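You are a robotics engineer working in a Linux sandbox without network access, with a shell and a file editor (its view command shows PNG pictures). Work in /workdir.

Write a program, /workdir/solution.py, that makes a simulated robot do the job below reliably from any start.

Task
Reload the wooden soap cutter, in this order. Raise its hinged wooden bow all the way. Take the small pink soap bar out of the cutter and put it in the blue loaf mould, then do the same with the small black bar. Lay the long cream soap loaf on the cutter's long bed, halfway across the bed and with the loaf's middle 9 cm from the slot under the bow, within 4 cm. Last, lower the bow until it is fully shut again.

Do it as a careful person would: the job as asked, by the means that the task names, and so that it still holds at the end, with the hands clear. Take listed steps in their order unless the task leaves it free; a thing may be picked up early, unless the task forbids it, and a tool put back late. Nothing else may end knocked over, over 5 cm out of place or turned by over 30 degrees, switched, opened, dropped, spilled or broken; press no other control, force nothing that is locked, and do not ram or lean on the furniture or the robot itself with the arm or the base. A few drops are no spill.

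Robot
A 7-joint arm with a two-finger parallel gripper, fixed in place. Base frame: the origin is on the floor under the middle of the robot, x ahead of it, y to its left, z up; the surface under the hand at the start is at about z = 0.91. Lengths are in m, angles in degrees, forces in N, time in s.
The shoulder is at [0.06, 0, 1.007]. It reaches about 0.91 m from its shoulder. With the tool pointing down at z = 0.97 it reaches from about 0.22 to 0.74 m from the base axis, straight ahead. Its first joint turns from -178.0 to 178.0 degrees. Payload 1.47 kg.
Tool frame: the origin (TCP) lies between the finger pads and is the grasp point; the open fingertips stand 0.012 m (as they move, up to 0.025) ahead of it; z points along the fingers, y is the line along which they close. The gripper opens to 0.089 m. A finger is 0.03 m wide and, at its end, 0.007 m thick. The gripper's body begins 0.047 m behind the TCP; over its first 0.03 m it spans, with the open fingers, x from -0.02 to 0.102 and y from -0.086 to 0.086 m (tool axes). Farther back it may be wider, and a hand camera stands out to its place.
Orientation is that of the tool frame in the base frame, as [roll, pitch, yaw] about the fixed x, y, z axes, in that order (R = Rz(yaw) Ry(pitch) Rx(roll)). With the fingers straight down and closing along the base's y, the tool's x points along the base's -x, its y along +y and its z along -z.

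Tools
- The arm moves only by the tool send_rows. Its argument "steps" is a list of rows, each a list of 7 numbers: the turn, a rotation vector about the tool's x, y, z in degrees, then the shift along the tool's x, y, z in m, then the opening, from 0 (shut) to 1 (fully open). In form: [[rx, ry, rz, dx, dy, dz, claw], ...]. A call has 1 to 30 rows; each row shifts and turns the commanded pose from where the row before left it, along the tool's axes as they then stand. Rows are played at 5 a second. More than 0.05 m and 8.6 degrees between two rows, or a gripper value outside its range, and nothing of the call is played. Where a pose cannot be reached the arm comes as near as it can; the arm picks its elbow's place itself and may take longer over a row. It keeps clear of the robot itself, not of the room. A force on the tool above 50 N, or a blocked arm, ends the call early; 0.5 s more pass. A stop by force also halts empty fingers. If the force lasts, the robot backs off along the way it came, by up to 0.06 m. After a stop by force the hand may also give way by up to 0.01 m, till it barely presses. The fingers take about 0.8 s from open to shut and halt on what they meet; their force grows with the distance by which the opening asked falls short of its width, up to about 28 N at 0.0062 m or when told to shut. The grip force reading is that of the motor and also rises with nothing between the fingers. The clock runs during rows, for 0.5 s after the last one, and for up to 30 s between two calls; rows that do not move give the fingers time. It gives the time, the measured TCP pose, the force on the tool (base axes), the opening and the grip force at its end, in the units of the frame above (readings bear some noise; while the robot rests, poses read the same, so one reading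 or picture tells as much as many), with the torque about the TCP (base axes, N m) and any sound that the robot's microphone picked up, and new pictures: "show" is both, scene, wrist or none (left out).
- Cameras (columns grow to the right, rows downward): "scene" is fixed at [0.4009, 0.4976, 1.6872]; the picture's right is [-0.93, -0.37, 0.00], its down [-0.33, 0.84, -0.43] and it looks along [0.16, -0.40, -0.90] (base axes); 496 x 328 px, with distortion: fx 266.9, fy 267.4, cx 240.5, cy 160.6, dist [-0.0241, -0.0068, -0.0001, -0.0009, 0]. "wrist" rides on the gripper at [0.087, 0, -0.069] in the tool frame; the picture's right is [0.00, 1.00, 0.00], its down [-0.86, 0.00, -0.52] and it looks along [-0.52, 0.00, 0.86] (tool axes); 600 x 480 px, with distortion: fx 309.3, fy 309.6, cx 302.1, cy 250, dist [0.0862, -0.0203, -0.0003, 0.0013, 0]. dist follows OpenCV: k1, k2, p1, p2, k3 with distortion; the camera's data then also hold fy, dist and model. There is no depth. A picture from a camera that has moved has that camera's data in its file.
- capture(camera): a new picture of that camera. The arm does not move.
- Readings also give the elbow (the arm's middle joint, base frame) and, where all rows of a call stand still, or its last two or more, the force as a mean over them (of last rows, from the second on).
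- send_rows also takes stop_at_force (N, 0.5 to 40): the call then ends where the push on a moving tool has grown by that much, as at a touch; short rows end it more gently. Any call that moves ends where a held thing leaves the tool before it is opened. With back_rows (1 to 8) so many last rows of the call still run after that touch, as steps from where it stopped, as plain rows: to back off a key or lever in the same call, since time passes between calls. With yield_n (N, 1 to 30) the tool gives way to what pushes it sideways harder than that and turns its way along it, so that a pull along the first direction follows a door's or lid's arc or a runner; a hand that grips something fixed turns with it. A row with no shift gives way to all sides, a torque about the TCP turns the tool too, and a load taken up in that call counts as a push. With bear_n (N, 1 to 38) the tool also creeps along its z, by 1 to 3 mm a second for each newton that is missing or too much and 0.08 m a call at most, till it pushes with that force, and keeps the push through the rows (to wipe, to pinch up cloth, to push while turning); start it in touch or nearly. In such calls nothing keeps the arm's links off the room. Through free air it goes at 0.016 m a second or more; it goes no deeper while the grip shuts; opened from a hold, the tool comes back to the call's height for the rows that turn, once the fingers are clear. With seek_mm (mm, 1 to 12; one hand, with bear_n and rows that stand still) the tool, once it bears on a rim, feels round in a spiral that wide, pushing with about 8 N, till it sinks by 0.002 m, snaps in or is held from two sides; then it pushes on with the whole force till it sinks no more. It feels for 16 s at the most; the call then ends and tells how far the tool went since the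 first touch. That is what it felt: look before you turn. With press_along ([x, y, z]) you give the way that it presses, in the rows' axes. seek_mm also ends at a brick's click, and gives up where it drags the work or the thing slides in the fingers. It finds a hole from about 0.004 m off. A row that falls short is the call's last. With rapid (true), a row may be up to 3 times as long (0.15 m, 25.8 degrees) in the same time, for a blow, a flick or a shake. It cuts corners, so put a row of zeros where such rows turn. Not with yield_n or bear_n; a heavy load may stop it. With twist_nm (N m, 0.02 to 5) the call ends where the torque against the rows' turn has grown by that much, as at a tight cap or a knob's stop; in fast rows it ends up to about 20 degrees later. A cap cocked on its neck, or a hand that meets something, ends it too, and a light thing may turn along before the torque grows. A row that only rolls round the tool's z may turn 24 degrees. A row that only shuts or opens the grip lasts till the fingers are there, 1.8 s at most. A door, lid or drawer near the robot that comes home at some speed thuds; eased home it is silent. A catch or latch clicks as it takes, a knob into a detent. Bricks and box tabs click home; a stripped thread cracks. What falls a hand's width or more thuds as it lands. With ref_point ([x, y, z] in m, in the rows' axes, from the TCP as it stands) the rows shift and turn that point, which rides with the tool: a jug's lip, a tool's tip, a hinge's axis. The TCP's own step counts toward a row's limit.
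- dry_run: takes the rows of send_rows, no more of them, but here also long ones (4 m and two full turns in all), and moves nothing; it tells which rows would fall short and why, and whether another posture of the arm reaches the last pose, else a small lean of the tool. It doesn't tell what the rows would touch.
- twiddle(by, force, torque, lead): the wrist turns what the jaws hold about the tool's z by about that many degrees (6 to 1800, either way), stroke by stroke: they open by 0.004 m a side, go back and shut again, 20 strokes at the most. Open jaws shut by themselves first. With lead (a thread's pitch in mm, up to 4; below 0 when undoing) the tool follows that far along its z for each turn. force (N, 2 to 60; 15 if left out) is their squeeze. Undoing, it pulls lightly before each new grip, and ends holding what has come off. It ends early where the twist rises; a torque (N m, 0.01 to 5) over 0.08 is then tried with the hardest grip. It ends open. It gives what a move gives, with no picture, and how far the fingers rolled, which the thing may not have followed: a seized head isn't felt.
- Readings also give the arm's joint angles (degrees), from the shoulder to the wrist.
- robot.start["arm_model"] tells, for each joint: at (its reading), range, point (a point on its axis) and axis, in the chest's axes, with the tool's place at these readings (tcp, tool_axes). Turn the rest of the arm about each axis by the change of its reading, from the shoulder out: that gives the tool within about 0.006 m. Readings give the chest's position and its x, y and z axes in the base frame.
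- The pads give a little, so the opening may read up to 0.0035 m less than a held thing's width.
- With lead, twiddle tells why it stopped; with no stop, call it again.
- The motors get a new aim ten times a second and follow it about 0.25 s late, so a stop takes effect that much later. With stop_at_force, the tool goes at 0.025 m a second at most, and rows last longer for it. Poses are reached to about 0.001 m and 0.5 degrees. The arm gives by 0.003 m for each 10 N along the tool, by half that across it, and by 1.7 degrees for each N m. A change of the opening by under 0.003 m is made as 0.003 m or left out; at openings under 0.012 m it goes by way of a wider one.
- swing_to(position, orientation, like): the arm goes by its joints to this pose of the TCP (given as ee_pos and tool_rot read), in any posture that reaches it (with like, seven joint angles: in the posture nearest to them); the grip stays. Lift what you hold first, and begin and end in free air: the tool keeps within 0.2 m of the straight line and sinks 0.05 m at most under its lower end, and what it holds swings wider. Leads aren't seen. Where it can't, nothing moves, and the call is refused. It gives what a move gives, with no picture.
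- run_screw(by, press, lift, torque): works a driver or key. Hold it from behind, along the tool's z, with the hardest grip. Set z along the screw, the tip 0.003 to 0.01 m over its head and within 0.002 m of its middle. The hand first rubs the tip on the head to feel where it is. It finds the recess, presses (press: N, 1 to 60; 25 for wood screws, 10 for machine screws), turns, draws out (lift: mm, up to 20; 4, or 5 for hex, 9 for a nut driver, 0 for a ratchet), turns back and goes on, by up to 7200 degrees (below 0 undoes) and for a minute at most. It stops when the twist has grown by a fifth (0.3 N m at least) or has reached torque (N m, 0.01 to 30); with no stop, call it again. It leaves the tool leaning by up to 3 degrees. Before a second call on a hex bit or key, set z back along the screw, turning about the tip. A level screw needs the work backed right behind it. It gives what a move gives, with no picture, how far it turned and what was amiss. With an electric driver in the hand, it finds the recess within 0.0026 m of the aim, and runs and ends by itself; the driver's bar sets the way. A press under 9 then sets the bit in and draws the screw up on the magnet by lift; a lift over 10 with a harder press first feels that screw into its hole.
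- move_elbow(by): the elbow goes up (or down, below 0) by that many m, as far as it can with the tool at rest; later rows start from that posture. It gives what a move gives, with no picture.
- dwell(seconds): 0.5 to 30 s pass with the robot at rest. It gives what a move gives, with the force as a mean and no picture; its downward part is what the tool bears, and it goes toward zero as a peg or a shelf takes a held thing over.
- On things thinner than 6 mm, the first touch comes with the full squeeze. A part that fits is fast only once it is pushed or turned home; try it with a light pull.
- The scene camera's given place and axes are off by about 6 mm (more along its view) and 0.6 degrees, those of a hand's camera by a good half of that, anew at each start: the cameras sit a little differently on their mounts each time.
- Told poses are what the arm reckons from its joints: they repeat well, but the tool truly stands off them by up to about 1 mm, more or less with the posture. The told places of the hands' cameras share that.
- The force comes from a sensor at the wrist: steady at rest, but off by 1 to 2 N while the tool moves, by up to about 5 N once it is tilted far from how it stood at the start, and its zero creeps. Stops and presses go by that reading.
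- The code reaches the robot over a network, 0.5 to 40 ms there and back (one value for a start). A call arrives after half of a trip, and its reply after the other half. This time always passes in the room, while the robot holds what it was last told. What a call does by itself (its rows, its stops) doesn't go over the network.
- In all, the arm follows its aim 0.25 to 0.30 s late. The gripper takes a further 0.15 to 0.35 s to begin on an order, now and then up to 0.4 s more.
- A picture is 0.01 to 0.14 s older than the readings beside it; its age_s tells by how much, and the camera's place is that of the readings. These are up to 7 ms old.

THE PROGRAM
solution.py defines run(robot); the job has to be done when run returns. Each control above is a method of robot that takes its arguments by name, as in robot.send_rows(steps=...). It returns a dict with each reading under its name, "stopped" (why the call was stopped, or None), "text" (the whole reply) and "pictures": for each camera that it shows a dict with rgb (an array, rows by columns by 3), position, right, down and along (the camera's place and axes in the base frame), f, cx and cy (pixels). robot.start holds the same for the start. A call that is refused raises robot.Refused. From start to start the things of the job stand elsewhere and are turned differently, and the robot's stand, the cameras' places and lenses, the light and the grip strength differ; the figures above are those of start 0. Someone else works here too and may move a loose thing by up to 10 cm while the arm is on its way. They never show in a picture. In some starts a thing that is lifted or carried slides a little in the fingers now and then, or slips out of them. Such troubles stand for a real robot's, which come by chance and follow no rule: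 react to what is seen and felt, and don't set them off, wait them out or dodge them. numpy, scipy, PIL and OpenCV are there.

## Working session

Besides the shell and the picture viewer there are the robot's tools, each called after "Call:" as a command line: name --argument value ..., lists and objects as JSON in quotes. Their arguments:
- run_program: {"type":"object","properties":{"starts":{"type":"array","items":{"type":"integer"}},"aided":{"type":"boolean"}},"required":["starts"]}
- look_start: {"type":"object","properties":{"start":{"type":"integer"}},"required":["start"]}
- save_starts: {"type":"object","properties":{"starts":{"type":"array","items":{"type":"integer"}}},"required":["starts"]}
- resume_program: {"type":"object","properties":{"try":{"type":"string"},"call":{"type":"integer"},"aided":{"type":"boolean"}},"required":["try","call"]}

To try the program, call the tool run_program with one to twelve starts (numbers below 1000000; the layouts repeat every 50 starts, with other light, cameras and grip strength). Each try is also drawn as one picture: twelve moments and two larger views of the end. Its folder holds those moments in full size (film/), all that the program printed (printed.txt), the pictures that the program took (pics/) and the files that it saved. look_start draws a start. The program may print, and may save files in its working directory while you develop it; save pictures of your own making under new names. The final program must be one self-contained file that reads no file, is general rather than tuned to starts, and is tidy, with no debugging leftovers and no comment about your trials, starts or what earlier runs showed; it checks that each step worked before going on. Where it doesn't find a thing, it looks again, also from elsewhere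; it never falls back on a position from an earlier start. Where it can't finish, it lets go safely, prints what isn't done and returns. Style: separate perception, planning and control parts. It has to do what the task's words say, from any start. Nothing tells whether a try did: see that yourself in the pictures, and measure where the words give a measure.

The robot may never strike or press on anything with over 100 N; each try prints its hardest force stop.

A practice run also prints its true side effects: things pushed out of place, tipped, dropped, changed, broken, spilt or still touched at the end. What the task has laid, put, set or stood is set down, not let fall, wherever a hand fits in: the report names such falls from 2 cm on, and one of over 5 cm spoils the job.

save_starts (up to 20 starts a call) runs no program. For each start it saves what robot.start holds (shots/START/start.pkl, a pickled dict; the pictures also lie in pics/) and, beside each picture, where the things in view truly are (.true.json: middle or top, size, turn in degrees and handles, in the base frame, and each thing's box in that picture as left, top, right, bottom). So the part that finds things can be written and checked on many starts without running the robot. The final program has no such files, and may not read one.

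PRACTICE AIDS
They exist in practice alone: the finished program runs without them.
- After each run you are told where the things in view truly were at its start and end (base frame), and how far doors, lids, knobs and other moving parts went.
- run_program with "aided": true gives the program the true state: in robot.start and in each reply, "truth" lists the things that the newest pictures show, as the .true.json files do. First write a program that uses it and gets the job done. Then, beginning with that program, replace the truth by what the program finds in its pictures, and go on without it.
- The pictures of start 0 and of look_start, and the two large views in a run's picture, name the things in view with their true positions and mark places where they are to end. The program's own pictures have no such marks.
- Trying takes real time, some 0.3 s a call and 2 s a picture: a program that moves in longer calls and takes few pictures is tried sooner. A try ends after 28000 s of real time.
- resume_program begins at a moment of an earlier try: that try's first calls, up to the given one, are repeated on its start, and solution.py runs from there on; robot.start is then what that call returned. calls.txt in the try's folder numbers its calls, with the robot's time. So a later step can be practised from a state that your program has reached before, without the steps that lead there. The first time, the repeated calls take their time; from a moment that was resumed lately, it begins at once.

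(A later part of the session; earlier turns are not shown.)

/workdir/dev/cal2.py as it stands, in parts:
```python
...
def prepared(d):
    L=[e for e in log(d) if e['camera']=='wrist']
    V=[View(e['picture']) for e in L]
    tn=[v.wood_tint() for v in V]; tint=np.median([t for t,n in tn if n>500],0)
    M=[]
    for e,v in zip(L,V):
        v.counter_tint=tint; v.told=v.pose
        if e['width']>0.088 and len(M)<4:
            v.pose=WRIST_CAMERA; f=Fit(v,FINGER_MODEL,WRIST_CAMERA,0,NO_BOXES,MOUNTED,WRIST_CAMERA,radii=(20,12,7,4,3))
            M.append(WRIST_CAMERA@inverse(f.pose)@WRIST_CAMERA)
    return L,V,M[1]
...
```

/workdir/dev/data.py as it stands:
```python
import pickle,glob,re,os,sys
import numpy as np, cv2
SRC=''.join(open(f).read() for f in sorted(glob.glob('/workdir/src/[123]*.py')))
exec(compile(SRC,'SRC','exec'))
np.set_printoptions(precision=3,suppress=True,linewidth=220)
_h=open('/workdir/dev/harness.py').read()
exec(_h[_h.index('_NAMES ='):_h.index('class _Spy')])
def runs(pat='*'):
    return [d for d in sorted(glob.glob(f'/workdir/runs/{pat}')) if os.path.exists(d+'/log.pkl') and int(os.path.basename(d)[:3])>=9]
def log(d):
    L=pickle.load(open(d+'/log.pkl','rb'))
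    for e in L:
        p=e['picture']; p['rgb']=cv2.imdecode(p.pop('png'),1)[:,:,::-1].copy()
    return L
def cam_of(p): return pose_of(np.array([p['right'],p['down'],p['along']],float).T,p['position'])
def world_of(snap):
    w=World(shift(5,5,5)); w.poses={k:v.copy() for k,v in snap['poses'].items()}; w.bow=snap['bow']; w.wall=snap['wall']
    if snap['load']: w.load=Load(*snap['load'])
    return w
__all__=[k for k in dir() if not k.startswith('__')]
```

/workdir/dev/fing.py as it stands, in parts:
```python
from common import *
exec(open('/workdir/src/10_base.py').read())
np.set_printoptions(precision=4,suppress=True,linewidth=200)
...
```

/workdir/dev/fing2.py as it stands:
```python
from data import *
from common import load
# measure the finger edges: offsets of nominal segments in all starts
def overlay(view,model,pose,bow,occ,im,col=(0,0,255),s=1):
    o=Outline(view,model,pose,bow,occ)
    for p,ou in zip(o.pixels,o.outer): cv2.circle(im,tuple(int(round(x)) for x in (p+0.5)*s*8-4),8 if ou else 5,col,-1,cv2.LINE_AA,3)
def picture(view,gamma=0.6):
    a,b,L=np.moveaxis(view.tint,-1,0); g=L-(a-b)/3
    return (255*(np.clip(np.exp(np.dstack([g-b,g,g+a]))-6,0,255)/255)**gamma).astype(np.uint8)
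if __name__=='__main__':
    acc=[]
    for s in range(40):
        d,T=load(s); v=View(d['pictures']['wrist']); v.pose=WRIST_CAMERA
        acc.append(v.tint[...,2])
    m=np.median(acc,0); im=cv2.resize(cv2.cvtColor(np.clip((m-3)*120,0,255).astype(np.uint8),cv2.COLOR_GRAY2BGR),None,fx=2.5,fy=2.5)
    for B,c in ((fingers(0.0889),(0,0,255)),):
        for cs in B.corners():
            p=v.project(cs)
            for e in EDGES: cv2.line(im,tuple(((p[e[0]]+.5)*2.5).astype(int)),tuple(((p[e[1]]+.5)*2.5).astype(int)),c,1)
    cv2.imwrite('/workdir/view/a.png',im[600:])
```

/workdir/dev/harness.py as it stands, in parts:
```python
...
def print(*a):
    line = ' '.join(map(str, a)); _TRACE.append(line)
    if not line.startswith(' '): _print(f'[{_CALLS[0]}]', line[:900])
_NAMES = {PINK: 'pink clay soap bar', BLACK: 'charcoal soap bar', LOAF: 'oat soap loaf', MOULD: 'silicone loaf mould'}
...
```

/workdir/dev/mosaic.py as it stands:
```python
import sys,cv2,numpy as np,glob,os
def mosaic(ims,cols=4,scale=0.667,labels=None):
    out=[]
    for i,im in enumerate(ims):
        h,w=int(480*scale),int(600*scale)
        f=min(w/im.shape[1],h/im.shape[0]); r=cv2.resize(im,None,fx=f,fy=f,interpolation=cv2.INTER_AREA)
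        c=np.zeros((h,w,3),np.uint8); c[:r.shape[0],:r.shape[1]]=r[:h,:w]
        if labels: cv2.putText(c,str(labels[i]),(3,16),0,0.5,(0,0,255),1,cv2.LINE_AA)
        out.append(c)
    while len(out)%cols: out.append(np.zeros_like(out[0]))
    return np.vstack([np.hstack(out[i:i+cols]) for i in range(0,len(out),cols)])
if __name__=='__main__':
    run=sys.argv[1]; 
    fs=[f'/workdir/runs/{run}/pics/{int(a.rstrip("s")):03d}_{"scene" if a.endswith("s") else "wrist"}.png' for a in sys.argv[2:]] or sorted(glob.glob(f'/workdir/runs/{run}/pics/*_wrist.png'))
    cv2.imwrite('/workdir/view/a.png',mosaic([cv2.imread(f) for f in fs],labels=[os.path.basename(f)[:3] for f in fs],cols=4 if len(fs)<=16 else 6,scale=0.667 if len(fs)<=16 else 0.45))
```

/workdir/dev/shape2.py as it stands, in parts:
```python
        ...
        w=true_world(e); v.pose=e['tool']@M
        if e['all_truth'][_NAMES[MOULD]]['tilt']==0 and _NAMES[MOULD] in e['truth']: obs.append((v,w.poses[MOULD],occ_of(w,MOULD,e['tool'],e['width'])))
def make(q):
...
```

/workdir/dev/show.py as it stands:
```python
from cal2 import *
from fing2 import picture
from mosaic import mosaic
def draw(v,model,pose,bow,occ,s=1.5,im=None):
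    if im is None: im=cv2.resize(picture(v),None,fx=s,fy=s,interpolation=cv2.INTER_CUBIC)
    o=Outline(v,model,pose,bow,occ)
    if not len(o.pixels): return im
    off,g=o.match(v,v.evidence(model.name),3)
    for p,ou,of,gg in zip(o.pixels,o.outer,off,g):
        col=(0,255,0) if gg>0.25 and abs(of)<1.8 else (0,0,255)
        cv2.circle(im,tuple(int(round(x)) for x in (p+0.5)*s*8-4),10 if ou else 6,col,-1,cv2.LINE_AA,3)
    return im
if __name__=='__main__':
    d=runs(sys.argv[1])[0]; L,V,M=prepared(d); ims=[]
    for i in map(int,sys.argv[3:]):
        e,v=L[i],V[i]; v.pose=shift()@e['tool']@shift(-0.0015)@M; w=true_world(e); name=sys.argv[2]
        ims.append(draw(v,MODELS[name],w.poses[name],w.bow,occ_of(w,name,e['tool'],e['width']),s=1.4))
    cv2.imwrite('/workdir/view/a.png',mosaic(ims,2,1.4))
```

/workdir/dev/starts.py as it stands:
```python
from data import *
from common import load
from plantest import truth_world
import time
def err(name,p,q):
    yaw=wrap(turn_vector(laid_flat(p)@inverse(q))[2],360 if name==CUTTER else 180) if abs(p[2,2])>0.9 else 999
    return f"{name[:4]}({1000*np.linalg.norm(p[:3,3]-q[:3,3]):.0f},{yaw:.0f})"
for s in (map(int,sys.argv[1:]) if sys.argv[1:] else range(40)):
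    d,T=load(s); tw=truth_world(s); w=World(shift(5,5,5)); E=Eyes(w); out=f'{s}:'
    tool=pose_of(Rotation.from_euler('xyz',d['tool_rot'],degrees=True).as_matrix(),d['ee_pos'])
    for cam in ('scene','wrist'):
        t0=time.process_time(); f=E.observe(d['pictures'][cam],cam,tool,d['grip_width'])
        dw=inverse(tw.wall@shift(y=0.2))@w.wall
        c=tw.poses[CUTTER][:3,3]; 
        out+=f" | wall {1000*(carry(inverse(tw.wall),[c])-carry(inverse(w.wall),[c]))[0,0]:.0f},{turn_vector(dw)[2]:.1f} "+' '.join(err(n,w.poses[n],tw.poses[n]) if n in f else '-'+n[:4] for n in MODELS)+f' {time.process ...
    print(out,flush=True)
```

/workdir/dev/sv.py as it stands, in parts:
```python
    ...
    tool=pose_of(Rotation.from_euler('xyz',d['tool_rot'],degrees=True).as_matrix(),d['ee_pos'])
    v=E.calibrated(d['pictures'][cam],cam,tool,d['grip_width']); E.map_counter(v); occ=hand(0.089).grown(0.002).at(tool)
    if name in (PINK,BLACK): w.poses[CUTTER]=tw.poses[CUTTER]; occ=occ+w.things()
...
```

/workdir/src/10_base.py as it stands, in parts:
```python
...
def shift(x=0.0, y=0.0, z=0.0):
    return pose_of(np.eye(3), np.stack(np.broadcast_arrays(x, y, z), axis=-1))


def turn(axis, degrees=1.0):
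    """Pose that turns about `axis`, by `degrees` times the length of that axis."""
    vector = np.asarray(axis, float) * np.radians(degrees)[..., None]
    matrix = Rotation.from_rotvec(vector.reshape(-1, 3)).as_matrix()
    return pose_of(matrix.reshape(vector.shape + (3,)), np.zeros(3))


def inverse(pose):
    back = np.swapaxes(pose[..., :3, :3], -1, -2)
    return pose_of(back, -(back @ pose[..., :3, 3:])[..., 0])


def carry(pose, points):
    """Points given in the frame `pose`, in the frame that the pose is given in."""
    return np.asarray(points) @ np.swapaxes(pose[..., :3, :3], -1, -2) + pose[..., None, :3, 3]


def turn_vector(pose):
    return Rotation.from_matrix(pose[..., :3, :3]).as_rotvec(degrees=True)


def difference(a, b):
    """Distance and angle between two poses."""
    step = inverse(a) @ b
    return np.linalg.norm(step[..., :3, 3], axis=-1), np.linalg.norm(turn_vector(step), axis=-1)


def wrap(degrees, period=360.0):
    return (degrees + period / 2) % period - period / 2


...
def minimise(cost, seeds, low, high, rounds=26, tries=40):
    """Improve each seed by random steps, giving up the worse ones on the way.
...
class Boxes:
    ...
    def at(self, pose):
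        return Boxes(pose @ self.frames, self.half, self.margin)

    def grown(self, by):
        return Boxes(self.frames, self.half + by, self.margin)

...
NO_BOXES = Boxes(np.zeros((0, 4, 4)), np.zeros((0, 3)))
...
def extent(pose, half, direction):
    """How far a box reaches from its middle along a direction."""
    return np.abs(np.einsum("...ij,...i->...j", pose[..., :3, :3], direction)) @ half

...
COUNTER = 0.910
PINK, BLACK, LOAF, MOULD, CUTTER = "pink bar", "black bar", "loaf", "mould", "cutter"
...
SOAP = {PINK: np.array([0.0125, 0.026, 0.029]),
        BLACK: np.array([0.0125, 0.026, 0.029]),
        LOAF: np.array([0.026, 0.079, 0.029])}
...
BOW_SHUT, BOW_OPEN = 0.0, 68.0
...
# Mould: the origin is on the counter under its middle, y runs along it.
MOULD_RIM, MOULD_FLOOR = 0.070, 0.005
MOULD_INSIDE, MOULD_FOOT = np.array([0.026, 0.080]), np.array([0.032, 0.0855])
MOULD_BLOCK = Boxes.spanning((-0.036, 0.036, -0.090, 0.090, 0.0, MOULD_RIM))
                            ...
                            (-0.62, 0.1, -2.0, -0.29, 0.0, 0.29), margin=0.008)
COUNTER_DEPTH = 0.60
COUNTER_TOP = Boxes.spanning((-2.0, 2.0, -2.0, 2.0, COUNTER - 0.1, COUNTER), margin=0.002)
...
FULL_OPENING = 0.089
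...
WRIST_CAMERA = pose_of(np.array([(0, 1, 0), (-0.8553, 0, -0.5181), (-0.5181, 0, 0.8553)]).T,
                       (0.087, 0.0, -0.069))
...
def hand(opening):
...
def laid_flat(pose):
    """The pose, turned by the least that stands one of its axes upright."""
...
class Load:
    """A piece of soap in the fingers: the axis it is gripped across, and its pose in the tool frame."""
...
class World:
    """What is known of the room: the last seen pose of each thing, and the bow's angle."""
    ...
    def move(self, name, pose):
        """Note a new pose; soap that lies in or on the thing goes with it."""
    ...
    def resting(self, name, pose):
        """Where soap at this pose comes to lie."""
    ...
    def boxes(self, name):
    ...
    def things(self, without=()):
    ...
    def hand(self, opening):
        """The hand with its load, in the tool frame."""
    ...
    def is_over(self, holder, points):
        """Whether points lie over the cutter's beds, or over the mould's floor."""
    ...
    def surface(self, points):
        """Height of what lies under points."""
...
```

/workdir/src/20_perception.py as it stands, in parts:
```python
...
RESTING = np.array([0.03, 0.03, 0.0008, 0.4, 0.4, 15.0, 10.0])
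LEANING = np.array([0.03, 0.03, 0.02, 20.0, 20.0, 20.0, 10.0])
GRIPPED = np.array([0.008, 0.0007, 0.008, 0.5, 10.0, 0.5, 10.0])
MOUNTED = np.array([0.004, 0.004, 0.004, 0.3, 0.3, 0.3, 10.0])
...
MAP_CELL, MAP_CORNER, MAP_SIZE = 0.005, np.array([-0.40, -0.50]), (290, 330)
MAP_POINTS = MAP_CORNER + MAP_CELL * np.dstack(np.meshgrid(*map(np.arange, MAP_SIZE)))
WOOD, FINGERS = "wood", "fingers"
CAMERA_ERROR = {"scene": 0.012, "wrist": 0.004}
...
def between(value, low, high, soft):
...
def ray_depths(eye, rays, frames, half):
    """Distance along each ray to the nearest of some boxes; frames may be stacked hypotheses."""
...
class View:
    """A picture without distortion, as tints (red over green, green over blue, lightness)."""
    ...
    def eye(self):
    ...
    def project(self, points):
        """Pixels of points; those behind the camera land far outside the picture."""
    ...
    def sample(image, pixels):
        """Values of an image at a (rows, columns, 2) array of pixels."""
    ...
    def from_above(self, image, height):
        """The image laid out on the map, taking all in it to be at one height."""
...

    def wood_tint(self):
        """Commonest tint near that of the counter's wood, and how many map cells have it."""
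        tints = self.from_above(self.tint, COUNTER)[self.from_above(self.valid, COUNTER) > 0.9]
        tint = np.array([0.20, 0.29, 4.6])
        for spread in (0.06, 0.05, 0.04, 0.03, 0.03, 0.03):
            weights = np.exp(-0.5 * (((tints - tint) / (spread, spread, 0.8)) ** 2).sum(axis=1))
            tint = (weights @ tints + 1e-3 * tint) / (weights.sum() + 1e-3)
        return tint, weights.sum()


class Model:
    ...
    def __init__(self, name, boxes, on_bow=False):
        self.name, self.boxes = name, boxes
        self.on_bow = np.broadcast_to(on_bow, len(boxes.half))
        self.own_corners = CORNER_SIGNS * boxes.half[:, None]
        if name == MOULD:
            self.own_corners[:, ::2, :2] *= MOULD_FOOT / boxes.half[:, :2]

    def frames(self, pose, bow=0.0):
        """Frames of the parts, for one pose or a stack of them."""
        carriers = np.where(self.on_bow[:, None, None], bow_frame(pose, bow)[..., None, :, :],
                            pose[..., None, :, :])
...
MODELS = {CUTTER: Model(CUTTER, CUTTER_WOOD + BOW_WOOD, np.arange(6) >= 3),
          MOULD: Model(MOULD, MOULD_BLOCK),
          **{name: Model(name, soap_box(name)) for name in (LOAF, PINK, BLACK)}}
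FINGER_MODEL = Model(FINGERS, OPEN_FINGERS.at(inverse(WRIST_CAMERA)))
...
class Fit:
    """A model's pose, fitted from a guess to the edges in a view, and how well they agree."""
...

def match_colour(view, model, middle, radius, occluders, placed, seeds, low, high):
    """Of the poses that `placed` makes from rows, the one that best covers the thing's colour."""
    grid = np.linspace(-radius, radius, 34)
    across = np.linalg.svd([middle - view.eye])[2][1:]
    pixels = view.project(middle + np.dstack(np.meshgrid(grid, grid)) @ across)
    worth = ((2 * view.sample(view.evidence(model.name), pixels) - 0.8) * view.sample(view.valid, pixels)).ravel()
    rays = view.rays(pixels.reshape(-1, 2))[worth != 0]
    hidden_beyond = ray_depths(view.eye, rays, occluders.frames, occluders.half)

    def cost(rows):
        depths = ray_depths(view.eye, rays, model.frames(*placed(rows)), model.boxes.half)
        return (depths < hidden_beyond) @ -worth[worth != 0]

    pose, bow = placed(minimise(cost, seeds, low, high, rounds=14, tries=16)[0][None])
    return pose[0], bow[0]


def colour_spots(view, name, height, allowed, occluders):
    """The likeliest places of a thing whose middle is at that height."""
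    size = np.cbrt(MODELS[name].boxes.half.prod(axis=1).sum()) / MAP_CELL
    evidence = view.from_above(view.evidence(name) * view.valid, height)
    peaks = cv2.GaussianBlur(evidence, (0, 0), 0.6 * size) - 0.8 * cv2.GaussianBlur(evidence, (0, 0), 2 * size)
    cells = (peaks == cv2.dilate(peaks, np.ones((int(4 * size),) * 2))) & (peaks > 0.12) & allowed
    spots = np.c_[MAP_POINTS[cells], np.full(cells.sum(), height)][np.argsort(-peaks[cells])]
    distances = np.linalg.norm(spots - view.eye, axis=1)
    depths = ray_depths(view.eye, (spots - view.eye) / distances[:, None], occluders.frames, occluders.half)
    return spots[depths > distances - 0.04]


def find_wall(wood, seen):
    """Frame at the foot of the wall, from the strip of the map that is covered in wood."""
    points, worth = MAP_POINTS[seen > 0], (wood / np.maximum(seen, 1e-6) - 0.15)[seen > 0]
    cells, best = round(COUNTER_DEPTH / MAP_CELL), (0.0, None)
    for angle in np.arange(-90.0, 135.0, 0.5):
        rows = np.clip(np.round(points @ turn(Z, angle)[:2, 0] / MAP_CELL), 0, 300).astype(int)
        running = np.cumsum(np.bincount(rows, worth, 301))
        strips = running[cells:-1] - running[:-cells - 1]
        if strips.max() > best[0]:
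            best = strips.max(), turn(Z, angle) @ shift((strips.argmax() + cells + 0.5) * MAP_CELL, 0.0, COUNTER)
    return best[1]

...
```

View /workdir/view/a.png

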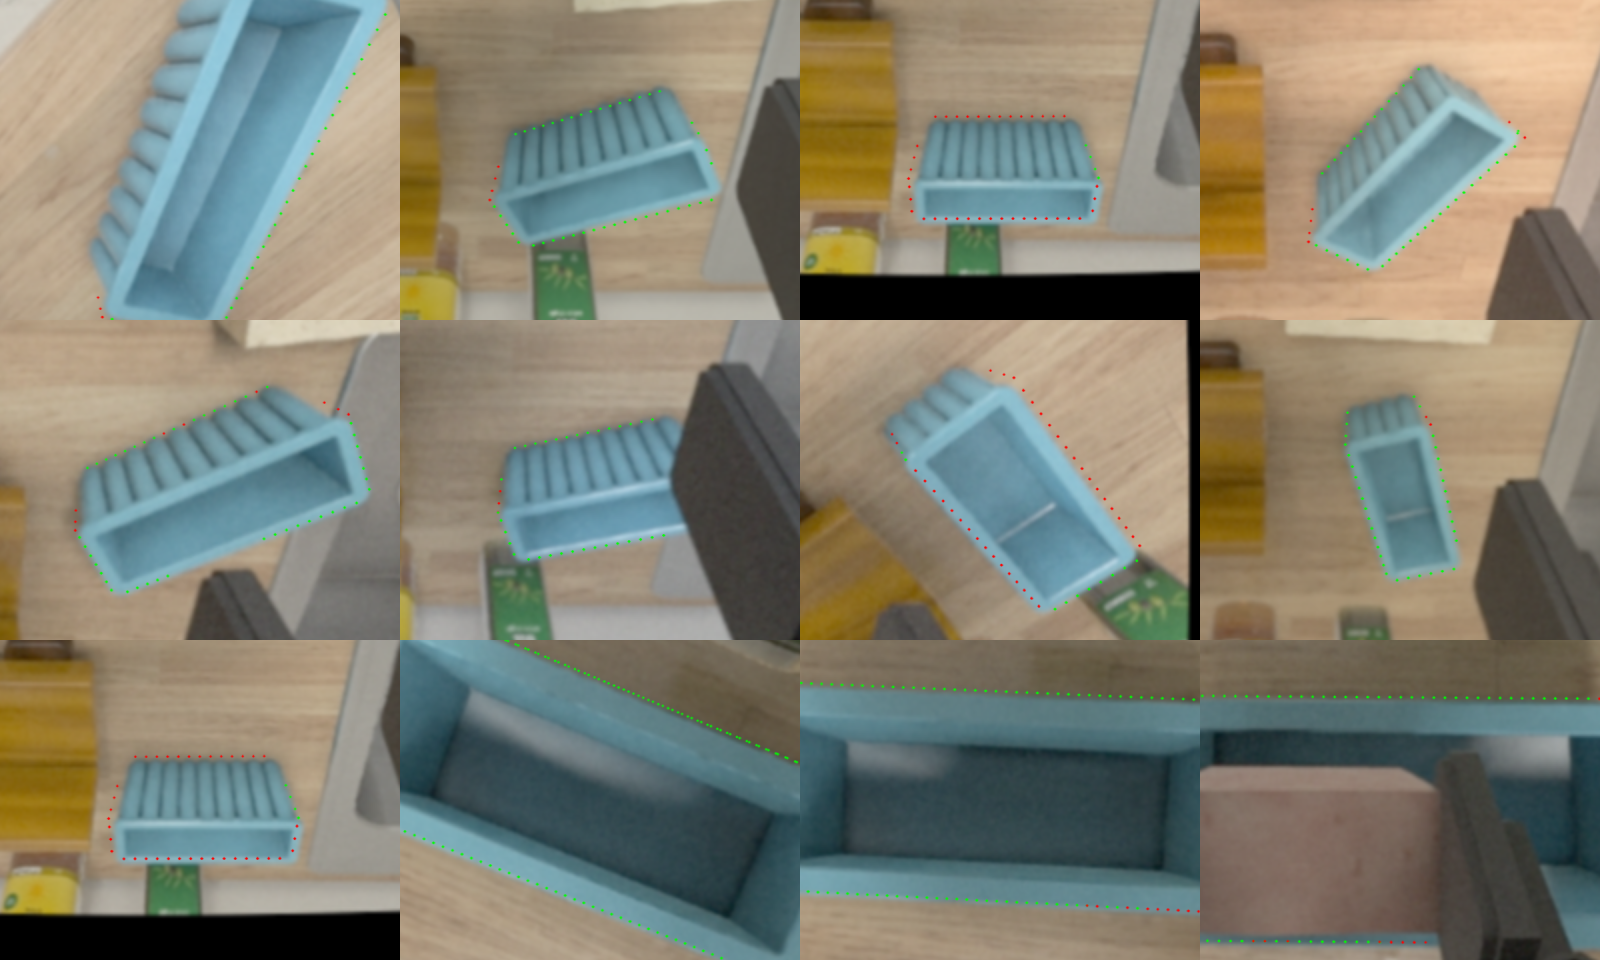

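```bash
cd /workdir && python3 - <<'EOF'
p='src/10_base.py'; s=open(p).read()
s=s.replace('np.array([0.032, 0.0855])','np.array([0.0297, 0.0783])')
s=s.replace('MOULD_RIM, MOULD_FLOOR = 0.070, 0.005','MOULD_RIM, MOULD_FLOOR = 0.0695, 0.005')
s=s.replace('COUNTER_DEPTH = 0.60','COUNTER_DEPTH = 0.618')
open(p,'w').write(s)
p='src/20_perception.py'; s=open(p).read()
s=s.replace('''    def wood_tint(self):
        """Commonest tint near that of the counter's wood, and how many map cells have it."""
        tints = self.from_above(self.tint, COUNTER)[self.from_above(self.valid, COUNTER) > 0.9]
''','''    def wood_tint(self, cells):
        """Commonest tint near that of the counter's wood among some map cells, and how many have it."""
        tints = self.from_above(self.tint, COUNTER)[cells & (self.from_above(self.valid, COUNTER) > 0.9)]
''')
a=s.index('def match_colour')
s=s[:a]+'''def match_colour(view, model, middle, radius, occluders, placed, seeds, low, high):
    """Of the poses that `placed` makes from rows, the one that best covers the thing's colour."""
    grid = np.linspace(-radius, radius, 36)
    across = np.linalg.svd([middle - view.eye])[2][1:]
    pixels = view.project(middle + np.dstack(np.meshgrid(grid, grid)) @ across)
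    shown = view.sample(view.valid, pixels) > 0.9
    worth = view.sample(view.evidence(model.name), pixels)[shown] - 0.4
    rays = view.rays(pixels[shown])
    hidden_beyond = ray_depths(view.eye, rays, occluders.frames, occluders.half)

    def cost(rows):
        return (ray_depths(view.eye, rays, model.frames(*placed(rows)), model.boxes.half) < hidden_beyond) @ -worth

    poses, bows = placed(minimise(cost, seeds, low, high, rounds=16, tries=12)[0][None])
    return poses[0], bows[0]


def colour_spots(view, model, allowed, occluders):
    """Places on the map where there is a patch of a thing's colour and size, the likeliest first."""
    size, height = model.radius / MAP_CELL, COUNTER + 0.05
    evidence = view.from_above(view.evidence(model.name) * view.valid, height)
    peaks = cv2.GaussianBlur(evidence, (0, 0), 0.35 * size) - 0.8 * cv2.GaussianBlur(evidence, (0, 0), size)
    cells = allowed & (peaks > 0.08) & (peaks == cv2.dilate(peaks * allowed, np.ones((int(2 * size),) * 2)))
    spots = np.c_[MAP_POINTS[cells], np.full(cells.sum(), height)][np.argsort(-peaks[cells])]
    distances = np.linalg.norm(spots - view.eye, axis=1)
    depths = ray_depths(view.eye, (spots - view.eye) / distances[:, None], occluders.frames, occluders.half)
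    return spots[depths > distances - 2 * model.radius]


def find_wall(worth):
    """Frame at the foot of the wall, from the strip of the map that holds the most wood."""
    points, width, best = MAP_POINTS[worth != 0], round(COUNTER_DEPTH / 0.002), (0.0, None)
    for angle in np.arange(-90.0, 135.0, 0.5):
        rows = np.clip(points @ turn(Z, angle)[:2, 0] / 0.002, 0, 700).astype(int)
        running = np.cumsum(np.bincount(rows, worth[worth != 0], 701))[:-1]
        strips = running[width:] - running[:-width]
        if strips.max() > best[0]:
            best = strips.max(), turn(Z, angle) @ shift((strips.argmax() + width + 1) * 0.002, 0.0, COUNTER)
    return best[1]


class Eyes:
    """Keeps the world up to date from pictures."""

    def __init__(self, world):
        self.world = world
        self.tints = {"scene": [], "wrist": []}
        self.mount, self.mount_quality = WRIST_CAMERA, 0.6
        self.wood = np.zeros(MAP_POINTS.shape[:2])
        self.counter = np.ones(MAP_POINTS.shape[:2], bool)
        self.errors = {}

    def observe(self, picture, camera, tool, width, wanted=None):
        """Follow the known things and search for the others; gives those that were found."""
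        world, view = self.world, self.calibrated(picture, camera, tool, width)
        if world.load and camera == "wrist":
            self.follow_load(view, tool, width)
        the_hand = world.hand(width).grown(0.002).at(tool)
        if sum(map(len, self.tints.values())) <= 6:
            self.map_counter(view, the_hand)
        found = set()
        for name in MODELS:
            if world.load and name == world.load.name:
                continue
            if camera == "wrist" or name == wanted or name not in (PINK, BLACK, *world.poses):
                fit = self.find(view, name, the_hand + world.things(without=(name,)), name == wanted)
                if fit:
                    error = fit.doubt + CAMERA_ERROR[camera] * np.linalg.norm(fit.pose[:3, 3] - view.eye)
                    self.note(name, fit, error, name == wanted)
                    found.add(name)
        return found

    def calibrated(self, picture, camera, tool, width):
        """A view whose colours refer to the counter, and whose place to the fingers in it."""
        view = View(picture)
        tint, cells = view.wood_tint(self.counter)
        if cells > 500 or not self.tints[camera]:
            self.tints[camera].append(tint)
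        view.counter_tint = np.median(self.tints[camera], axis=0)
        if camera == "wrist":
            if width > FULL_OPENING - 0.0005:
                view.pose = WRIST_CAMERA
                fit = Fit(view, FINGER_MODEL, WRIST_CAMERA, 0.0, NO_BOXES, MOUNTED, WRIST_CAMERA, (20, 12, 7, 4, 3))
                if fit.quality > self.mount_quality:
                    self.mount, self.mount_quality = WRIST_CAMERA @ inverse(fit.pose) @ WRIST_CAMERA, fit.quality
            view.pose = tool @ self.mount
        return view

    def map_counter(self, view, occluders):
        """Add the wood in a view to the map, the nearer the surer, and place the wall anew."""
        sights = np.dstack([MAP_POINTS, np.full(self.wood.shape, COUNTER)]).reshape(-1, 3) - view.eye
        distances = np.linalg.norm(sights, axis=1)
        clear = np.isinf(ray_depths(view.eye, sights / distances[:, None], occluders.frames, occluders.half))
        worth = view.from_above((view.evidence(WOOD) - 0.3) * view.valid, COUNTER)
        self.wood += worth * (clear / distances ** 2).reshape(worth.shape)
        wall = self.world.wall = find_wall(self.wood)
        if wall is not None:
            self.counter = between((wall[:2, 3] - MAP_POINTS) @ wall[:2, 0], 0.0, COUNTER_DEPTH + 0.02, 0.001) > 0.5

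    def note(self, name, fit, error, wanted):
        """Take a fit over, unless it only repeats less well what is known."""
        world = self.world
        if not wanted and name in world.poses and error > self.errors[name]:
            distance, angle = difference(world.poses[name], fit.pose)
            if distance < 3 * error and angle < 5.0:
                return
        world.move(name, fit.pose)
        self.errors[name] = error
        if name == CUTTER:
            world.bow = float(fit.bow)

    def follow_load(self, view, tool, width):
        """Measure how the load sits between the pads."""
        load, model = self.world.load, MODELS[self.world.load.name]
        expected, occluders = tool @ load.held, hand(width).grown(0.002).at(tool)
        middle = tool @ shift(*load.held[:3, 3])

        def placed(rows):
            x, z, pitch = rows.T
            return middle @ shift(x, 0.0, z) @ turn(Y, pitch) @ inverse(middle) @ expected, 0 * x

        slid, _ = match_colour(view, model, expected[:3, 3], model.radius + 0.02, occluders, placed,
                               np.zeros((1, 3)), (-0.025, -0.025, -40.0), (0.025, 0.025, 40.0))
        fits = [Fit(view, model, guess, 0.0, occluders, GRIPPED, tool) for guess in (expected, slid)]
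        fit = fits[int(fits[1].quality > fits[0].quality + 0.03)]
        if fit.quality > 0.6:
            load.held = inverse(tool) @ fit.pose

    def find(self, view, name, occluders, wanted):
        """The best fit of a thing in a view, if it is good enough to believe."""
        world, allowed = self.world, self.counter
        best, bar = None, 0.55 if name not in (PINK, BLACK, *world.poses) else 0.65
        last = world.poses.get(name)
        if last is not None:
            fit = Fit(view, MODELS[name], last, world.bow, occluders, self.freedom(name, last))
            if fit.quality > (0.65 if wanted else 0.78) and fit.doubt < 0.006:
                best, bar = fit, fit.quality + 0.03
            if not wanted:
                if best or fit.share < 0.7:
                    return best
                allowed = allowed & (np.linalg.norm(MAP_POINTS - last[:2, 3], axis=2) < 0.1 + MODELS[name].radius)
        elif name in (PINK, BLACK) and not wanted:
            allowed = world.is_over(CUTTER, np.dstack([MAP_POINTS, self.wood * 0]))
        upright = Z if last is None else np.abs(last[2, :3])
        for spot in colour_spots(view, MODELS[name], allowed, occluders)[:3 if name in SOAP else 1]:
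            for way in WAYS_UP if name in SOAP else WAYS_UP[:1]:
                fit = self.fit_at(view, name, spot, way, occluders)
                score = fit.quality - 0.3 * (1 - fit.share) - 0.05 * (1 - np.abs(way[2, :3]) @ upright)
                if score > bar and fit.doubt < 0.012:
                    best, bar = fit, score
        return best

    def freedom(self, name, pose):
        if name not in SOAP:
            return RESTING
        distance, angle = difference(pose, self.world.resting(name, pose))
        return RESTING if distance < 0.004 and angle < 4.0 else LEANING

    def fit_at(self, view, name, spot, way, occluders):
        """Fit of a thing that rests about a spot, one way up."""
        model, period = MODELS[name], 360.0 if name == CUTTER else 180.0

        def placed(rows):
            x, y, yaw, bow = rows.T
            poses = shift(x, y, COUNTER) @ turn(Z, yaw) @ way @ shift(*-model.middle[:2])
            if name in SOAP:
                poses[:, 2, 3] = self.world.surface(poses[:, :3, 3]) + extent(way, SOAP[name], Z)
            return poses, bow

        sight, play = (spot - view.eye) / (spot - view.eye)[2], 0.03 + 0.25 * model.radius
        seeds = [(*(spot + rise * sight)[:2], yaw, bow)
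                 for rise in ((-0.025, 0.025) if name in SOAP else (0.0,))
                 for yaw in np.arange(0.0, period, 30.0)
                 for bow in ((BOW_SHUT, BOW_OPEN) if name == CUTTER else (0.0,))]
        pose, bow = match_colour(view, model, spot, model.radius + play / 2, occluders, placed, seeds,
                                 (*spot[:2] - play, -30.0, BOW_SHUT), (*spot[:2] + play, period, BOW_OPEN))
        return Fit(view, model, pose, bow, occluders, RESTING)
'''
s=s.replace('''            self.own_corners[:, ::2, :2] *= MOULD_FOOT / boxes.half[:, :2]
''','''            self.own_corners[:, ::2, :2] *= MOULD_FOOT / boxes.half[:, :2]
        corners = self.corners(np.eye(4)).reshape(-1, 3)
        self.middle = (corners.min(axis=0) + corners.max(axis=0)) / 2
        self.radius = np.linalg.norm(np.ptp(corners, axis=0)) / 2
''')
open(p,'w').write(s)
EOF
cd dev; sed -i 's/v.wood_tint()/v.wood_tint(True)/' cal2.py; sed -i 's/E.map_counter(v);/E.map_counter(v,NO_BOXES);/' sv.py; (python3 starts.py $(seq 0 19) > /tmp/o1 &  python3 starts.py $(seq 20 39) >/tmp/o2; wait); cat /tmp/o1 /tmp/o2
```

```text
0: | wall 7,0.0 cutt(5,0) moul(5,-0) loaf(6,-0) -pink -blac 1.9s | wall 9,0.0 cutt(5,-1) moul(5,-0) loaf(2,-0) -pink blac(3,7) 1.5s
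1: | wall 0,0.0 cutt(32,1) moul(8,0) loaf(11,0) -pink -blac 2.0s | wall 4,0.5 cutt(6,0) moul(8,1) -loaf pink(9,999) blac(4,2) 1.5s
2: | wall 49,0.0 cutt(2,0) moul(3,1) loaf(4,0) -pink -blac 1.8s | wall 50,0.5 cutt(1,-0) moul(1,-1) loaf(1,-0) pink(1,-2) blac(1,6) 1.0s
3: | wall -81,24.0 cutt(9,0) moul(10,-1) loaf(9,-0) -pink -blac 1.5s | wall 3,0.0 cutt(1,1) -moul -loaf -pink -blac 0.8s
4: | wall 8,0.5 cutt(6,1) moul(6,0) loaf(8,0) -pink -blac 2.0s | wall -3,0.0 -cutt moul(6,1) loaf(3,-0) pink(15,999) blac(12,999) 1.0s
5: | wall 7,0.0 cutt(4,-0) moul(3,-0) loaf(3,0) -pink -blac 2.1s | wall 7,0.0 cutt(4,0) -moul -loaf pink(1,1) -blac 0.8s
6: | wall 17,0.0 cutt(9,1) moul(9,-0) loaf(7,0) -pink -blac 1.9s | wall 0,0.5 cutt(8,-0) moul(2,0) loaf(5,-0) pink(2,1) blac(4,-1) 1.7s
7: | wall -4,0.0 cutt(10,-1) moul(1,0) loaf(5,0) -pink -blac 2.1s | wall 4,1.0 cutt(2,1) -moul -loaf -pink blac(3,-2) 0.9s
8: | wall -27,24.5 cutt(3,-0) moul(2,0) loaf(2,2) -pink -blac 1.8s | wall 49,0.0 cutt(2,0) moul(2,0) loaf(1,0) pink(1,-2) blac(0,-3) 0.9s
9: | wall -1,0.0 cutt(11,1) moul(11,0) loaf(14,0) -pink -blac 1.8s | wall -1,0.0 cutt(3,0) moul(3,0) loaf(1,0) pink(3,-3) blac(3,-12) 1.4s
10: | wall 51,0.0 cutt(8,-0) moul(1,0) loaf(6,0) -pink -blac 1.8s | wall 47,0.0 cutt(6,-1) moul(2,-0) loaf(2,0) pink(3,-1) blac(2,1) 1.9s
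11: | wall -1,-0.5 cutt(6,-0) moul(3,0) loaf(7,-0) -pink -blac 2.4s | wall 1,0.0 -cutt moul(4,1) loaf(3,-0) -pink -blac 0.4s
12: | wall 9,0.0 cutt(5,0) moul(8,-1) loaf(2,0) -pink -blac 2.2s | wall 9,0.0 cutt(4,-1) moul(5,-0) loaf(2,0) pink(4,-2) blac(3,-2) 1.6s
13: | wall 3,0.0 cutt(11,1) moul(10,0) loaf(5,-0) -pink -blac 2.5s | wall -3,0.0 -cutt moul(10,-0) loaf(5,-0) -pink -blac 0.9s
14: | wall -12,28.5 cutt(19,0) moul(11,0) loaf(11,0) -pink -blac 1.5s | wall 4,1.5 cutt(3,0) -moul loaf(2,-0) pink(3,2) blac(2,-1) 0.9s
15: | wall 4,0.5 cutt(6,1) moul(7,1) loaf(13,0) -pink -blac 1.5s | wall 2,0.5 cutt(3,1) moul(2,0) loaf(1,0) -pink blac(8,999) 1.2s
16: | wall 63,0.0 cutt(12,0) moul(9,-0) loaf(9,1) -pink -blac 1.9s | wall 43,0.0 cutt(7,-1) moul(6,-1) loaf(2,-0) pink(9,999) blac(3,2) 1.5s
17: | wall -17,0.0 cutt(14,-0) moul(2,-0) loaf(5,-0) -pink -blac 2.1s | wall -13,0.0 cutt(3,0) -moul -loaf -pink -blac 0.7s
18: | wall -60,20.0 cutt(6,0) moul(7,-0) loaf(0,0) -pink -blac 1.8s | wall 9,0.0 cutt(3,0) -moul -loaf pink(1,2) blac(1,-0) 1.1s
19: | wall 1,0.0 cutt(6,0) moul(12,-0) loaf(8,-1) -pink -blac 2.0s | wall -1,0.0 cutt(4,-0) moul(5,0) loaf(2,-1) pink(9,999) blac(2,5) 0.9s
20: | wall 5,0.0 cutt(5,1) moul(5,2) loaf(8,1) -pink -blac 2.1s | wall 1,0.0 cutt(6,0) -moul -loaf -pink -blac 0.3s
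21: | wall 3,0.5 cutt(4,1) moul(9,0) loaf(11,0) -pink -blac 1.7s | wall 1,0.5 cutt(2,0) moul(5,-0) loaf(2,1) pink(11,999) blac(4,4) 2.0s
22: | wall -3,0.0 cutt(10,-1) moul(11,-0) loaf(8,-1) -pink -blac 1.9s | wall 1,0.0 cutt(1,0) moul(8,-1) -loaf pink(14,999) blac(4,11) 0.9s
23: | wall -1,0.0 cutt(9,1) moul(11,-0) loaf(11,-0) -pink -blac 1.9s | wall 9,0.0 -cutt moul(1,-0) loaf(1,-0) -pink blac(3,-4) 1.1s
24: | wall -63,27.0 cutt(13,0) moul(3,-1) loaf(9,-1) -pink -blac 1.5s | wall 3,-0.5 -cutt moul(2,-0) loaf(0,-0) -pink -blac 0.6s
25: | wall 7,0.5 cutt(13,0) moul(13,1) loaf(10,1) -pink -blac 1.7s | wall 3,0.5 -cutt moul(6,-0) loaf(3,0) pink(5,-2) blac(5,3) 1.1s
26: | wall -0,0.5 cutt(2,-0) moul(3,1) loaf(5,0) -pink -blac 1.9s | wall -3,0.0 cutt(6,-0) -moul -loaf pink(1,-2) -blac 0.8s
27: | wall 13,0.0 cutt(0,0) moul(2,0) loaf(1,-0) -pink -blac 1.5s | wall 9,0.5 cutt(5,0) -moul loaf(3,-0) pink(5,-1) -blac 1.4s
28: | wall 20,0.5 cutt(9,1) moul(10,1) loaf(11,1) -pink -blac 2.0s | wall 11,0.0 -cutt moul(4,-0) loaf(3,0) pink(5,-4) blac(9,999) 1.7s
29: | wall 14,0.5 cutt(11,1) moul(8,0) loaf(9,1) -pink -blac 1.6s | wall -3,0.0 cutt(5,1) -moul -loaf -pink -blac 0.5s
30: | wall 8,-0.5 cutt(6,-0) moul(5,0) loaf(7,-0) -pink -blac 2.0s | wall 7,0.0 cutt(5,-1) moul(4,0) loaf(2,-0) pink(4,-5) blac(3,-4) 1.6s
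31: | wall -1,0.0 cutt(9,-0) moul(9,-0) loaf(10,-0) -pink -blac 1.8s | wall 6,0.5 -cutt -moul loaf(1,0) pink(9,999) blac(2,2) 0.9s
32: | wall -13,-0.5 cutt(14,-0) moul(15,-1) loaf(26,-1) -pink -blac 1.4s | wall -3,0.0 -cutt moul(9,-0) loaf(2,0) pink(6,-3) -blac 1.5s
33: | wall -7,0.0 cutt(6,-1) -moul loaf(7,-0) -pink -blac 1.5s | wall -3,0.0 -cutt -moul -loaf pink(10,999) blac(3,0) 0.7s
34: | wall -1,-0.5 cutt(16,0) moul(9,-0) loaf(12,-2) -pink -blac 2.1s | wall -1,-0.5 -cutt moul(4,0) loaf(1,-0) -pink blac(1,-7) 1.0s
35: | wall 3,0.0 cutt(6,0) -moul loaf(7,1) -pink -blac 1.9s | wall 3,0.0 cutt(1,-0) -moul loaf(1,0) pink(3,-1) blac(2,-1) 1.7s
36: | wall -3,0.0 cutt(7,-1) moul(17,-0) loaf(10,-1) -pink -blac 2.5s | wall -12,0.5 -cutt moul(1,-1) loaf(1,-0) -pink -blac 0.7s
37: | wall 14,-0.5 cutt(6,-1) moul(11,1) loaf(10,0) -pink -blac 2.1s | wall 6,-0.5 cutt(3,-1) moul(6,-2) loaf(2,0) pink(2,-2) blac(1,-2) 1.0s
38: | wall 23,0.0 cutt(12,0) moul(11,0) loaf(7,-4) -pink -blac 2.0s | wall 7,-0.5 cutt(7,-1) -moul loaf(3,-1) pink(4,-2) blac(3,-1) 1.4s
39: | wall 3,0.5 cutt(3,0) moul(5,1) loaf(3,0) -pink -blac 2.0s | wall -1,0.0 cutt(6,0) -moul -loaf pink(2,0) -blac 0.7s
```

```bash
cd /workdir && python3 - <<'EOF'
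p='src/20_perception.py'; s=open(p).read()
s=s.replace("(view.evidence(WOOD) - 0.3)","(view.evidence(WOOD) - 0.08)")
s=s.replace('''        upright = Z if last is None else np.abs(last[2, :3])
''','')
s=s.replace("0.05 * (1 - np.abs(way[2, :3]) @ upright)","0.05 * (1 - way[2, 2])")
s=s.replace("best, bar = fit, fit.quality + 0.03","best, bar = fit, fit.quality + 0.02 - 0.05 * (1 - abs(fit.pose[2, 2]))")
open(p,'w').write(s)
EOF
cd dev; cat > replay.py <<'EOF'
from data import *
import time
def err(name,p,q):
    yaw=wrap(turn_vector(laid_flat(p)@inverse(laid_flat(q)))[2],360 if name==CUTTER else 180)
    way='' if np.abs(p[2,:3]).argmax()==np.abs(q[2,:3]).argmax() else 'WAY'
    return 1000*np.linalg.norm(p[:3,3]-q[:3,3]),(0 if way else yaw),way
for d in [r for pat in sys.argv[1:] for r in runs(pat)]:
    L=log(d); w=World(shift(5,5,5)); E=Eyes(w); prev=None; tt=0
    for e in L:
        b=e['before']
        if prev:
            a=prev['after']
            if b['bow']!=a['bow']: w.bow=b['bow']
            if a['load'] and not b['load']:
                w.load=None; w.poses[a['load'][0]]=b['poses'][a['load'][0]]
            if b['load'] and not a['load']:
                w.poses.pop(b['load'][0],None); w.load=Load(*b['load'])
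        t0=time.process_time(); f=E.observe(e['picture'],e['camera'],e['tool'],e['width'],e['wanted']); t=time.process_time()-t0; tt+=t; prev=e
        out=''
        for n in MODELS:
            T=e['all_truth']
            if w.load and w.load.name==n:
                er=(inverse(e['tool'])[:3,:3]@((e['tool']@w.load.held)[:3,3]-T[_NAMES[n]]['centre']))*1000
                rot=turn_vector(w.load.held@inverse(b['load'][2]))[1]
                if np.linalg.norm(er)>2.5 or abs(rot)>3: out+=f" held {n} {er.round()} rot {rot:.0f} tilt {T[_NAMES[n]]['tilt']}"
            elif n in f:
                dd,yw,way=err(n,w.poses[n],e['after']['poses'][n]); lim=2.5 if n==e['wanted'] else 7 if e['call']>2 else 25
                if dd>lim or abs(yw)>lim*1.2 or way: out+=f" {'*'*(n==e['wanted'])}{n}({dd:.0f},{yw:.0f}){way}"
                if n==CUTTER and abs(w.bow-e['after']['bow'])>(1.5 if n==e['wanted'] else 4): out+=f" bow {w.bow:.1f}/{e['after']['bow']}"
            elif n==e['wanted']: out+=f' MISSED {n}'
        if out: print(d[-11:],L.index(e) if 0 else [id(x) for x in L].index(id(e)),e['who'],e['wanted'],':',out,flush=True)
    c=w.poses[CUTTER]; print(d[-11:],'wall',(carry(inverse(e['after']['wall']),[c[:3,3]])-carry(inverse(w.wall),[c[:3,3]]))[0,0].round(3),turn_vector(inverse(e['after']['wall'])@w.wall)[2].round(1),'cpu',round(tt),flush=True)
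EOF
(python3 replay.py '009*' '010*' > /tmp/o1 &  python3 replay.py '011*' >/tmp/o2; wait); cat /tmp/o1 /tmp/o2
```

```text
/009_start0 11 inspect pink bar :  bow 63.8/68.0
/009_start0 12 pick_up pink bar :  bow 63.6/68.0
/009_start0 15 inspect mould :  bow 63.6/68.0
/009_start0 16 inspect mould :  bow 63.6/68.0
/009_start0 17 inspect black bar :  bow 63.6/68.0
/009_start0 20 set_down mould :  MISSED mould
/009_start0 21 inspect mould :  bow 63.6/68.0
/009_start0 wall 0.016 0.0 cpu 21
010_start13 7 stroke cutter :  *cutter(3,-0)
010_start13 13 pick_up None :  bow 71.9/67.9
010_start13 17 inspect black bar :  bow 71.9/67.9
010_start13 18 pick_up black bar :  bow 71.9/67.9
010_start13 19 pick_up None :  held black bar [-6. -0. -1.] rot -7 tilt 0
010_start13 22 inspect cutter :  *cutter(3,0)
010_start13 26 set_down cutter :  *cutter(3,0)
010_start13 29 stroke cutter :  *cutter(3,0)
010_start13 wall 0.002 0.0 cpu 20
/010_start2 20 set_down mould :  MISSED mould
/010_start2 wall 0.055 0.5 cpu 23
010_start25 26 set_down cutter :  *cutter(3,0)
010_start25 27 inspect cutter :  *cutter(3,0)
010_start25 29 stroke cutter :  *cutter(3,0)
010_start25 wall 0.008 0.5 cpu 24
/010_start3 5 inspect cutter :  *cutter(3,-0)
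/010_start3 9 inspect cutter :  *cutter(3,-0)
/010_start3 11 inspect pink bar :  bow 63.9/68.0
/010_start3 18 pick_up black bar :  MISSED black bar
/010_start3 20 set_down mould :  MISSED mould
/010_start3 22 inspect cutter :  *cutter(3,-0)
/010_start3 25 inspect cutter :  *cutter(3,-0)
/010_start3 29 inspect cutter :  *cutter(3,-0)
/010_start3 33 set_down cutter :  *cutter(4,-0)
/010_start3 34 inspect cutter :  *cutter(3,-0)
/010_start3 35 inspect cutter :  *cutter(3,-0)
/010_start3 36 stroke cutter :  *cutter(4,-0)
/010_start3 37 stroke cutter :  *cutter(3,-0)
/010_start3 39 inspect cutter :  *cutter(3,-0)
/010_start3 wall 0.002 0.0 cpu 25
010_start33 1 survey None :  pink bar(10,0)WAY
010_start33 2 inspect cutter :  pink bar(5,0)WAY
010_start33 13 pick_up None :  held pink bar [-1.  0. -1.] rot 5 tilt 0
010_start33 14 set_down mould :  *mould(3,1)
010_start33 20 set_down mould :  *mould(10,-0) pink bar(10,-1)
010_start33 26 set_down cutter :  *cutter(6,1)
010_start33 30 stroke cutter :  bow 45.3/47.1
010_start33 wall 0.002 0.0 cpu 20
010_start38 8 stroke cutter :  bow 43.9/46.5
010_start38 19 pick_up None :  held black bar [-3. -0.  2.] rot -0 tilt 0
010_start38 20 set_down mould :  held black bar [-2.  1.  3.] rot 0 tilt 2
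010_start38 26 set_down cutter :  *cutter(3,-0)
010_start38 wall 0.014 -0.5 cpu 20
/010_start5 22 pick_up None :  held black bar [-2.  0.  3.] rot 1 tilt 0
/010_start5 wall 0.012 0.0 cpu 23
/010_start8 29 stroke cutter :  MISSED cutter
/010_start8 wall 0.056 0.0 cpu 19
/011_start1 0 survey None :  cutter(32,0)
/011_start1 1 survey None :  pink bar(9,0)WAY
/011_start1 2 inspect cutter :  pink bar(3,0)WAY
/011_start1 5 inspect cutter :  pink bar(4,0)WAY
/011_start1 wall 0.009 0.0 cpu 13
011_start10 23 set_down mould :  MISSED mould
011_start10 wall 0.052 0.0 cpu 21
011_start16 18 pick_up black bar :  MISSED black bar
011_start16 20 set_down mould :  MISSED mould
011_start16 26 set_down cutter :  *cutter(3,-0) bow 69.9/68.0
011_start16 29 stroke cutter :  *cutter(3,-0)
011_start16 wall 0.048 0.0 cpu 22
011_start24 wall 0.012 0.0 cpu 14
011_start29 2 inspect cutter :  *cutter(3,0)
011_start29 9 inspect cutter :  *cutter(3,0)
011_start29 23 set_down mould :  MISSED mould
011_start29 25 inspect cutter :  *cutter(3,0)
011_start29 30 inspect cutter :  *cutter(3,0)
011_start29 31 inspect cutter :  *cutter(3,0)
011_start29 32 stroke cutter :  *cutter(3,0)
011_start29 wall 0.002 0.0 cpu 23
/011_start5 20 set_down mould :  held black bar [-2.  1.  2.] rot 1 tilt 1
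/011_start5 26 set_down cutter :  bow 66.1/68.0
/011_start5 wall 0.012 0.0 cpu 23
/011_start7 11 inspect pink bar :  bow 64.0/68.0
/011_start7 14 set_down mould :  *mould(3,-1)
/011_start7 wall 0.011 0.0 cpu 21
/011_start9 29 stroke cutter :  MISSED cutter
/011_start9 30 stroke cutter :  bow 43.5/47.2
/011_start9 wall 0.006 0.0 cpu 19
```

```bash
cd /workdir/dev && cat > case.py <<'EOF'
from data import *
from show import draw
from mosaic import mosaic
N={'c':CUTTER,'m':MOULD,'l':LOAF,'p':PINK,'b':BLACK}; ims=[]
for a in sys.argv[1:]:
    run,i,n=a.split(':'); name=N[n]; L=log(runs(run)[0]); e=L[int(i)]
    w=World(shift(5,5,5)); E=Eyes(w)
    for k in L[:5]: E.calibrated(k['picture'],k['camera'],k['tool'],k['width'])
    v=E.calibrated(e['picture'],e['camera'],e['tool'],e['width']); w=E.world=world_of(e['after'])
    if w.load and w.load.name==name:
        occ=hand(e['width']).grown(0.002).at(e['tool']); p=e['tool']@w.load.held; f=Fit(v,MODELS[name],p,0,occ,GRIPPED,e['tool'])
    else:
        occ=w.hand(e['width']).grown(0.002).at(e['tool'])+w.things(without=(name,)); p=w.poses[name]; f=Fit(v,MODELS[name],p,w.bow,occ,RESTING)
    print(a,'q %.2f sup %.2f fill %.2f share %.2f doubt %.1f'%(f.quality,getattr(f,'support',0),getattr(f,'fill',0),f.share,1000*f.doubt),1000*(f.pose-p)[:3,3],f.bow)
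    ims+=[draw(v,MODELS[name],f.pose,f.bow,occ,s=1),cv2.cvtColor((255*v.evidence(name)).astype(np.uint8),cv2.COLOR_GRAY2BGR)]
cv2.imwrite('/workdir/view/a.png',mosaic(ims,4,0.8))
EOF
python3 case.py 009_start0:20:m 011_start16:20:m 010_start33:20:m 010_start3:18:b 011_start16:18:b 010_start13:19:b 010_start8:29:c 011_start9:30:c
```

```text
009_start0:20:m q 0.64 sup 0.60 fill 0.71 share 0.74 doubt 0.8 [ 0.755  0.801 -0.044] 68.0
011_start16:20:m q 0.60 sup 0.56 fill 0.68 share 0.74 doubt 0.9 [ 0.003  1.012 -0.043] 68.0
010_start33:20:m q 0.72 sup 0.68 fill 0.80 share 0.54 doubt 1.0 [7.079 6.585 0.338] 68.0
010_start3:18:b q 0.59 sup 0.73 fill 0.30 share 0.78 doubt 1.4 [-0.734 -0.001 -0.27 ] 68.0
011_start16:18:b q 0.65 sup 0.63 fill 0.68 share 1.00 doubt 1.1 [-0.148  0.635 -0.059] 68.0
010_start13:19:b q 0.95 sup 0.94 fill 0.98 share 0.64 doubt 1.7 [-4.799 -0.017 -3.047] 0.0
010_start8:29:c q 0.55 sup 0.59 fill 0.46 share 0.77 doubt 1.2 [-0.72  -0.012 -0.102] 68.94356641606274
011_start9:30:c q 0.77 sup 0.71 fill 0.89 share 0.83 doubt 1.0 [-0.61  -0.396 -0.001] 43.025836278115484
```

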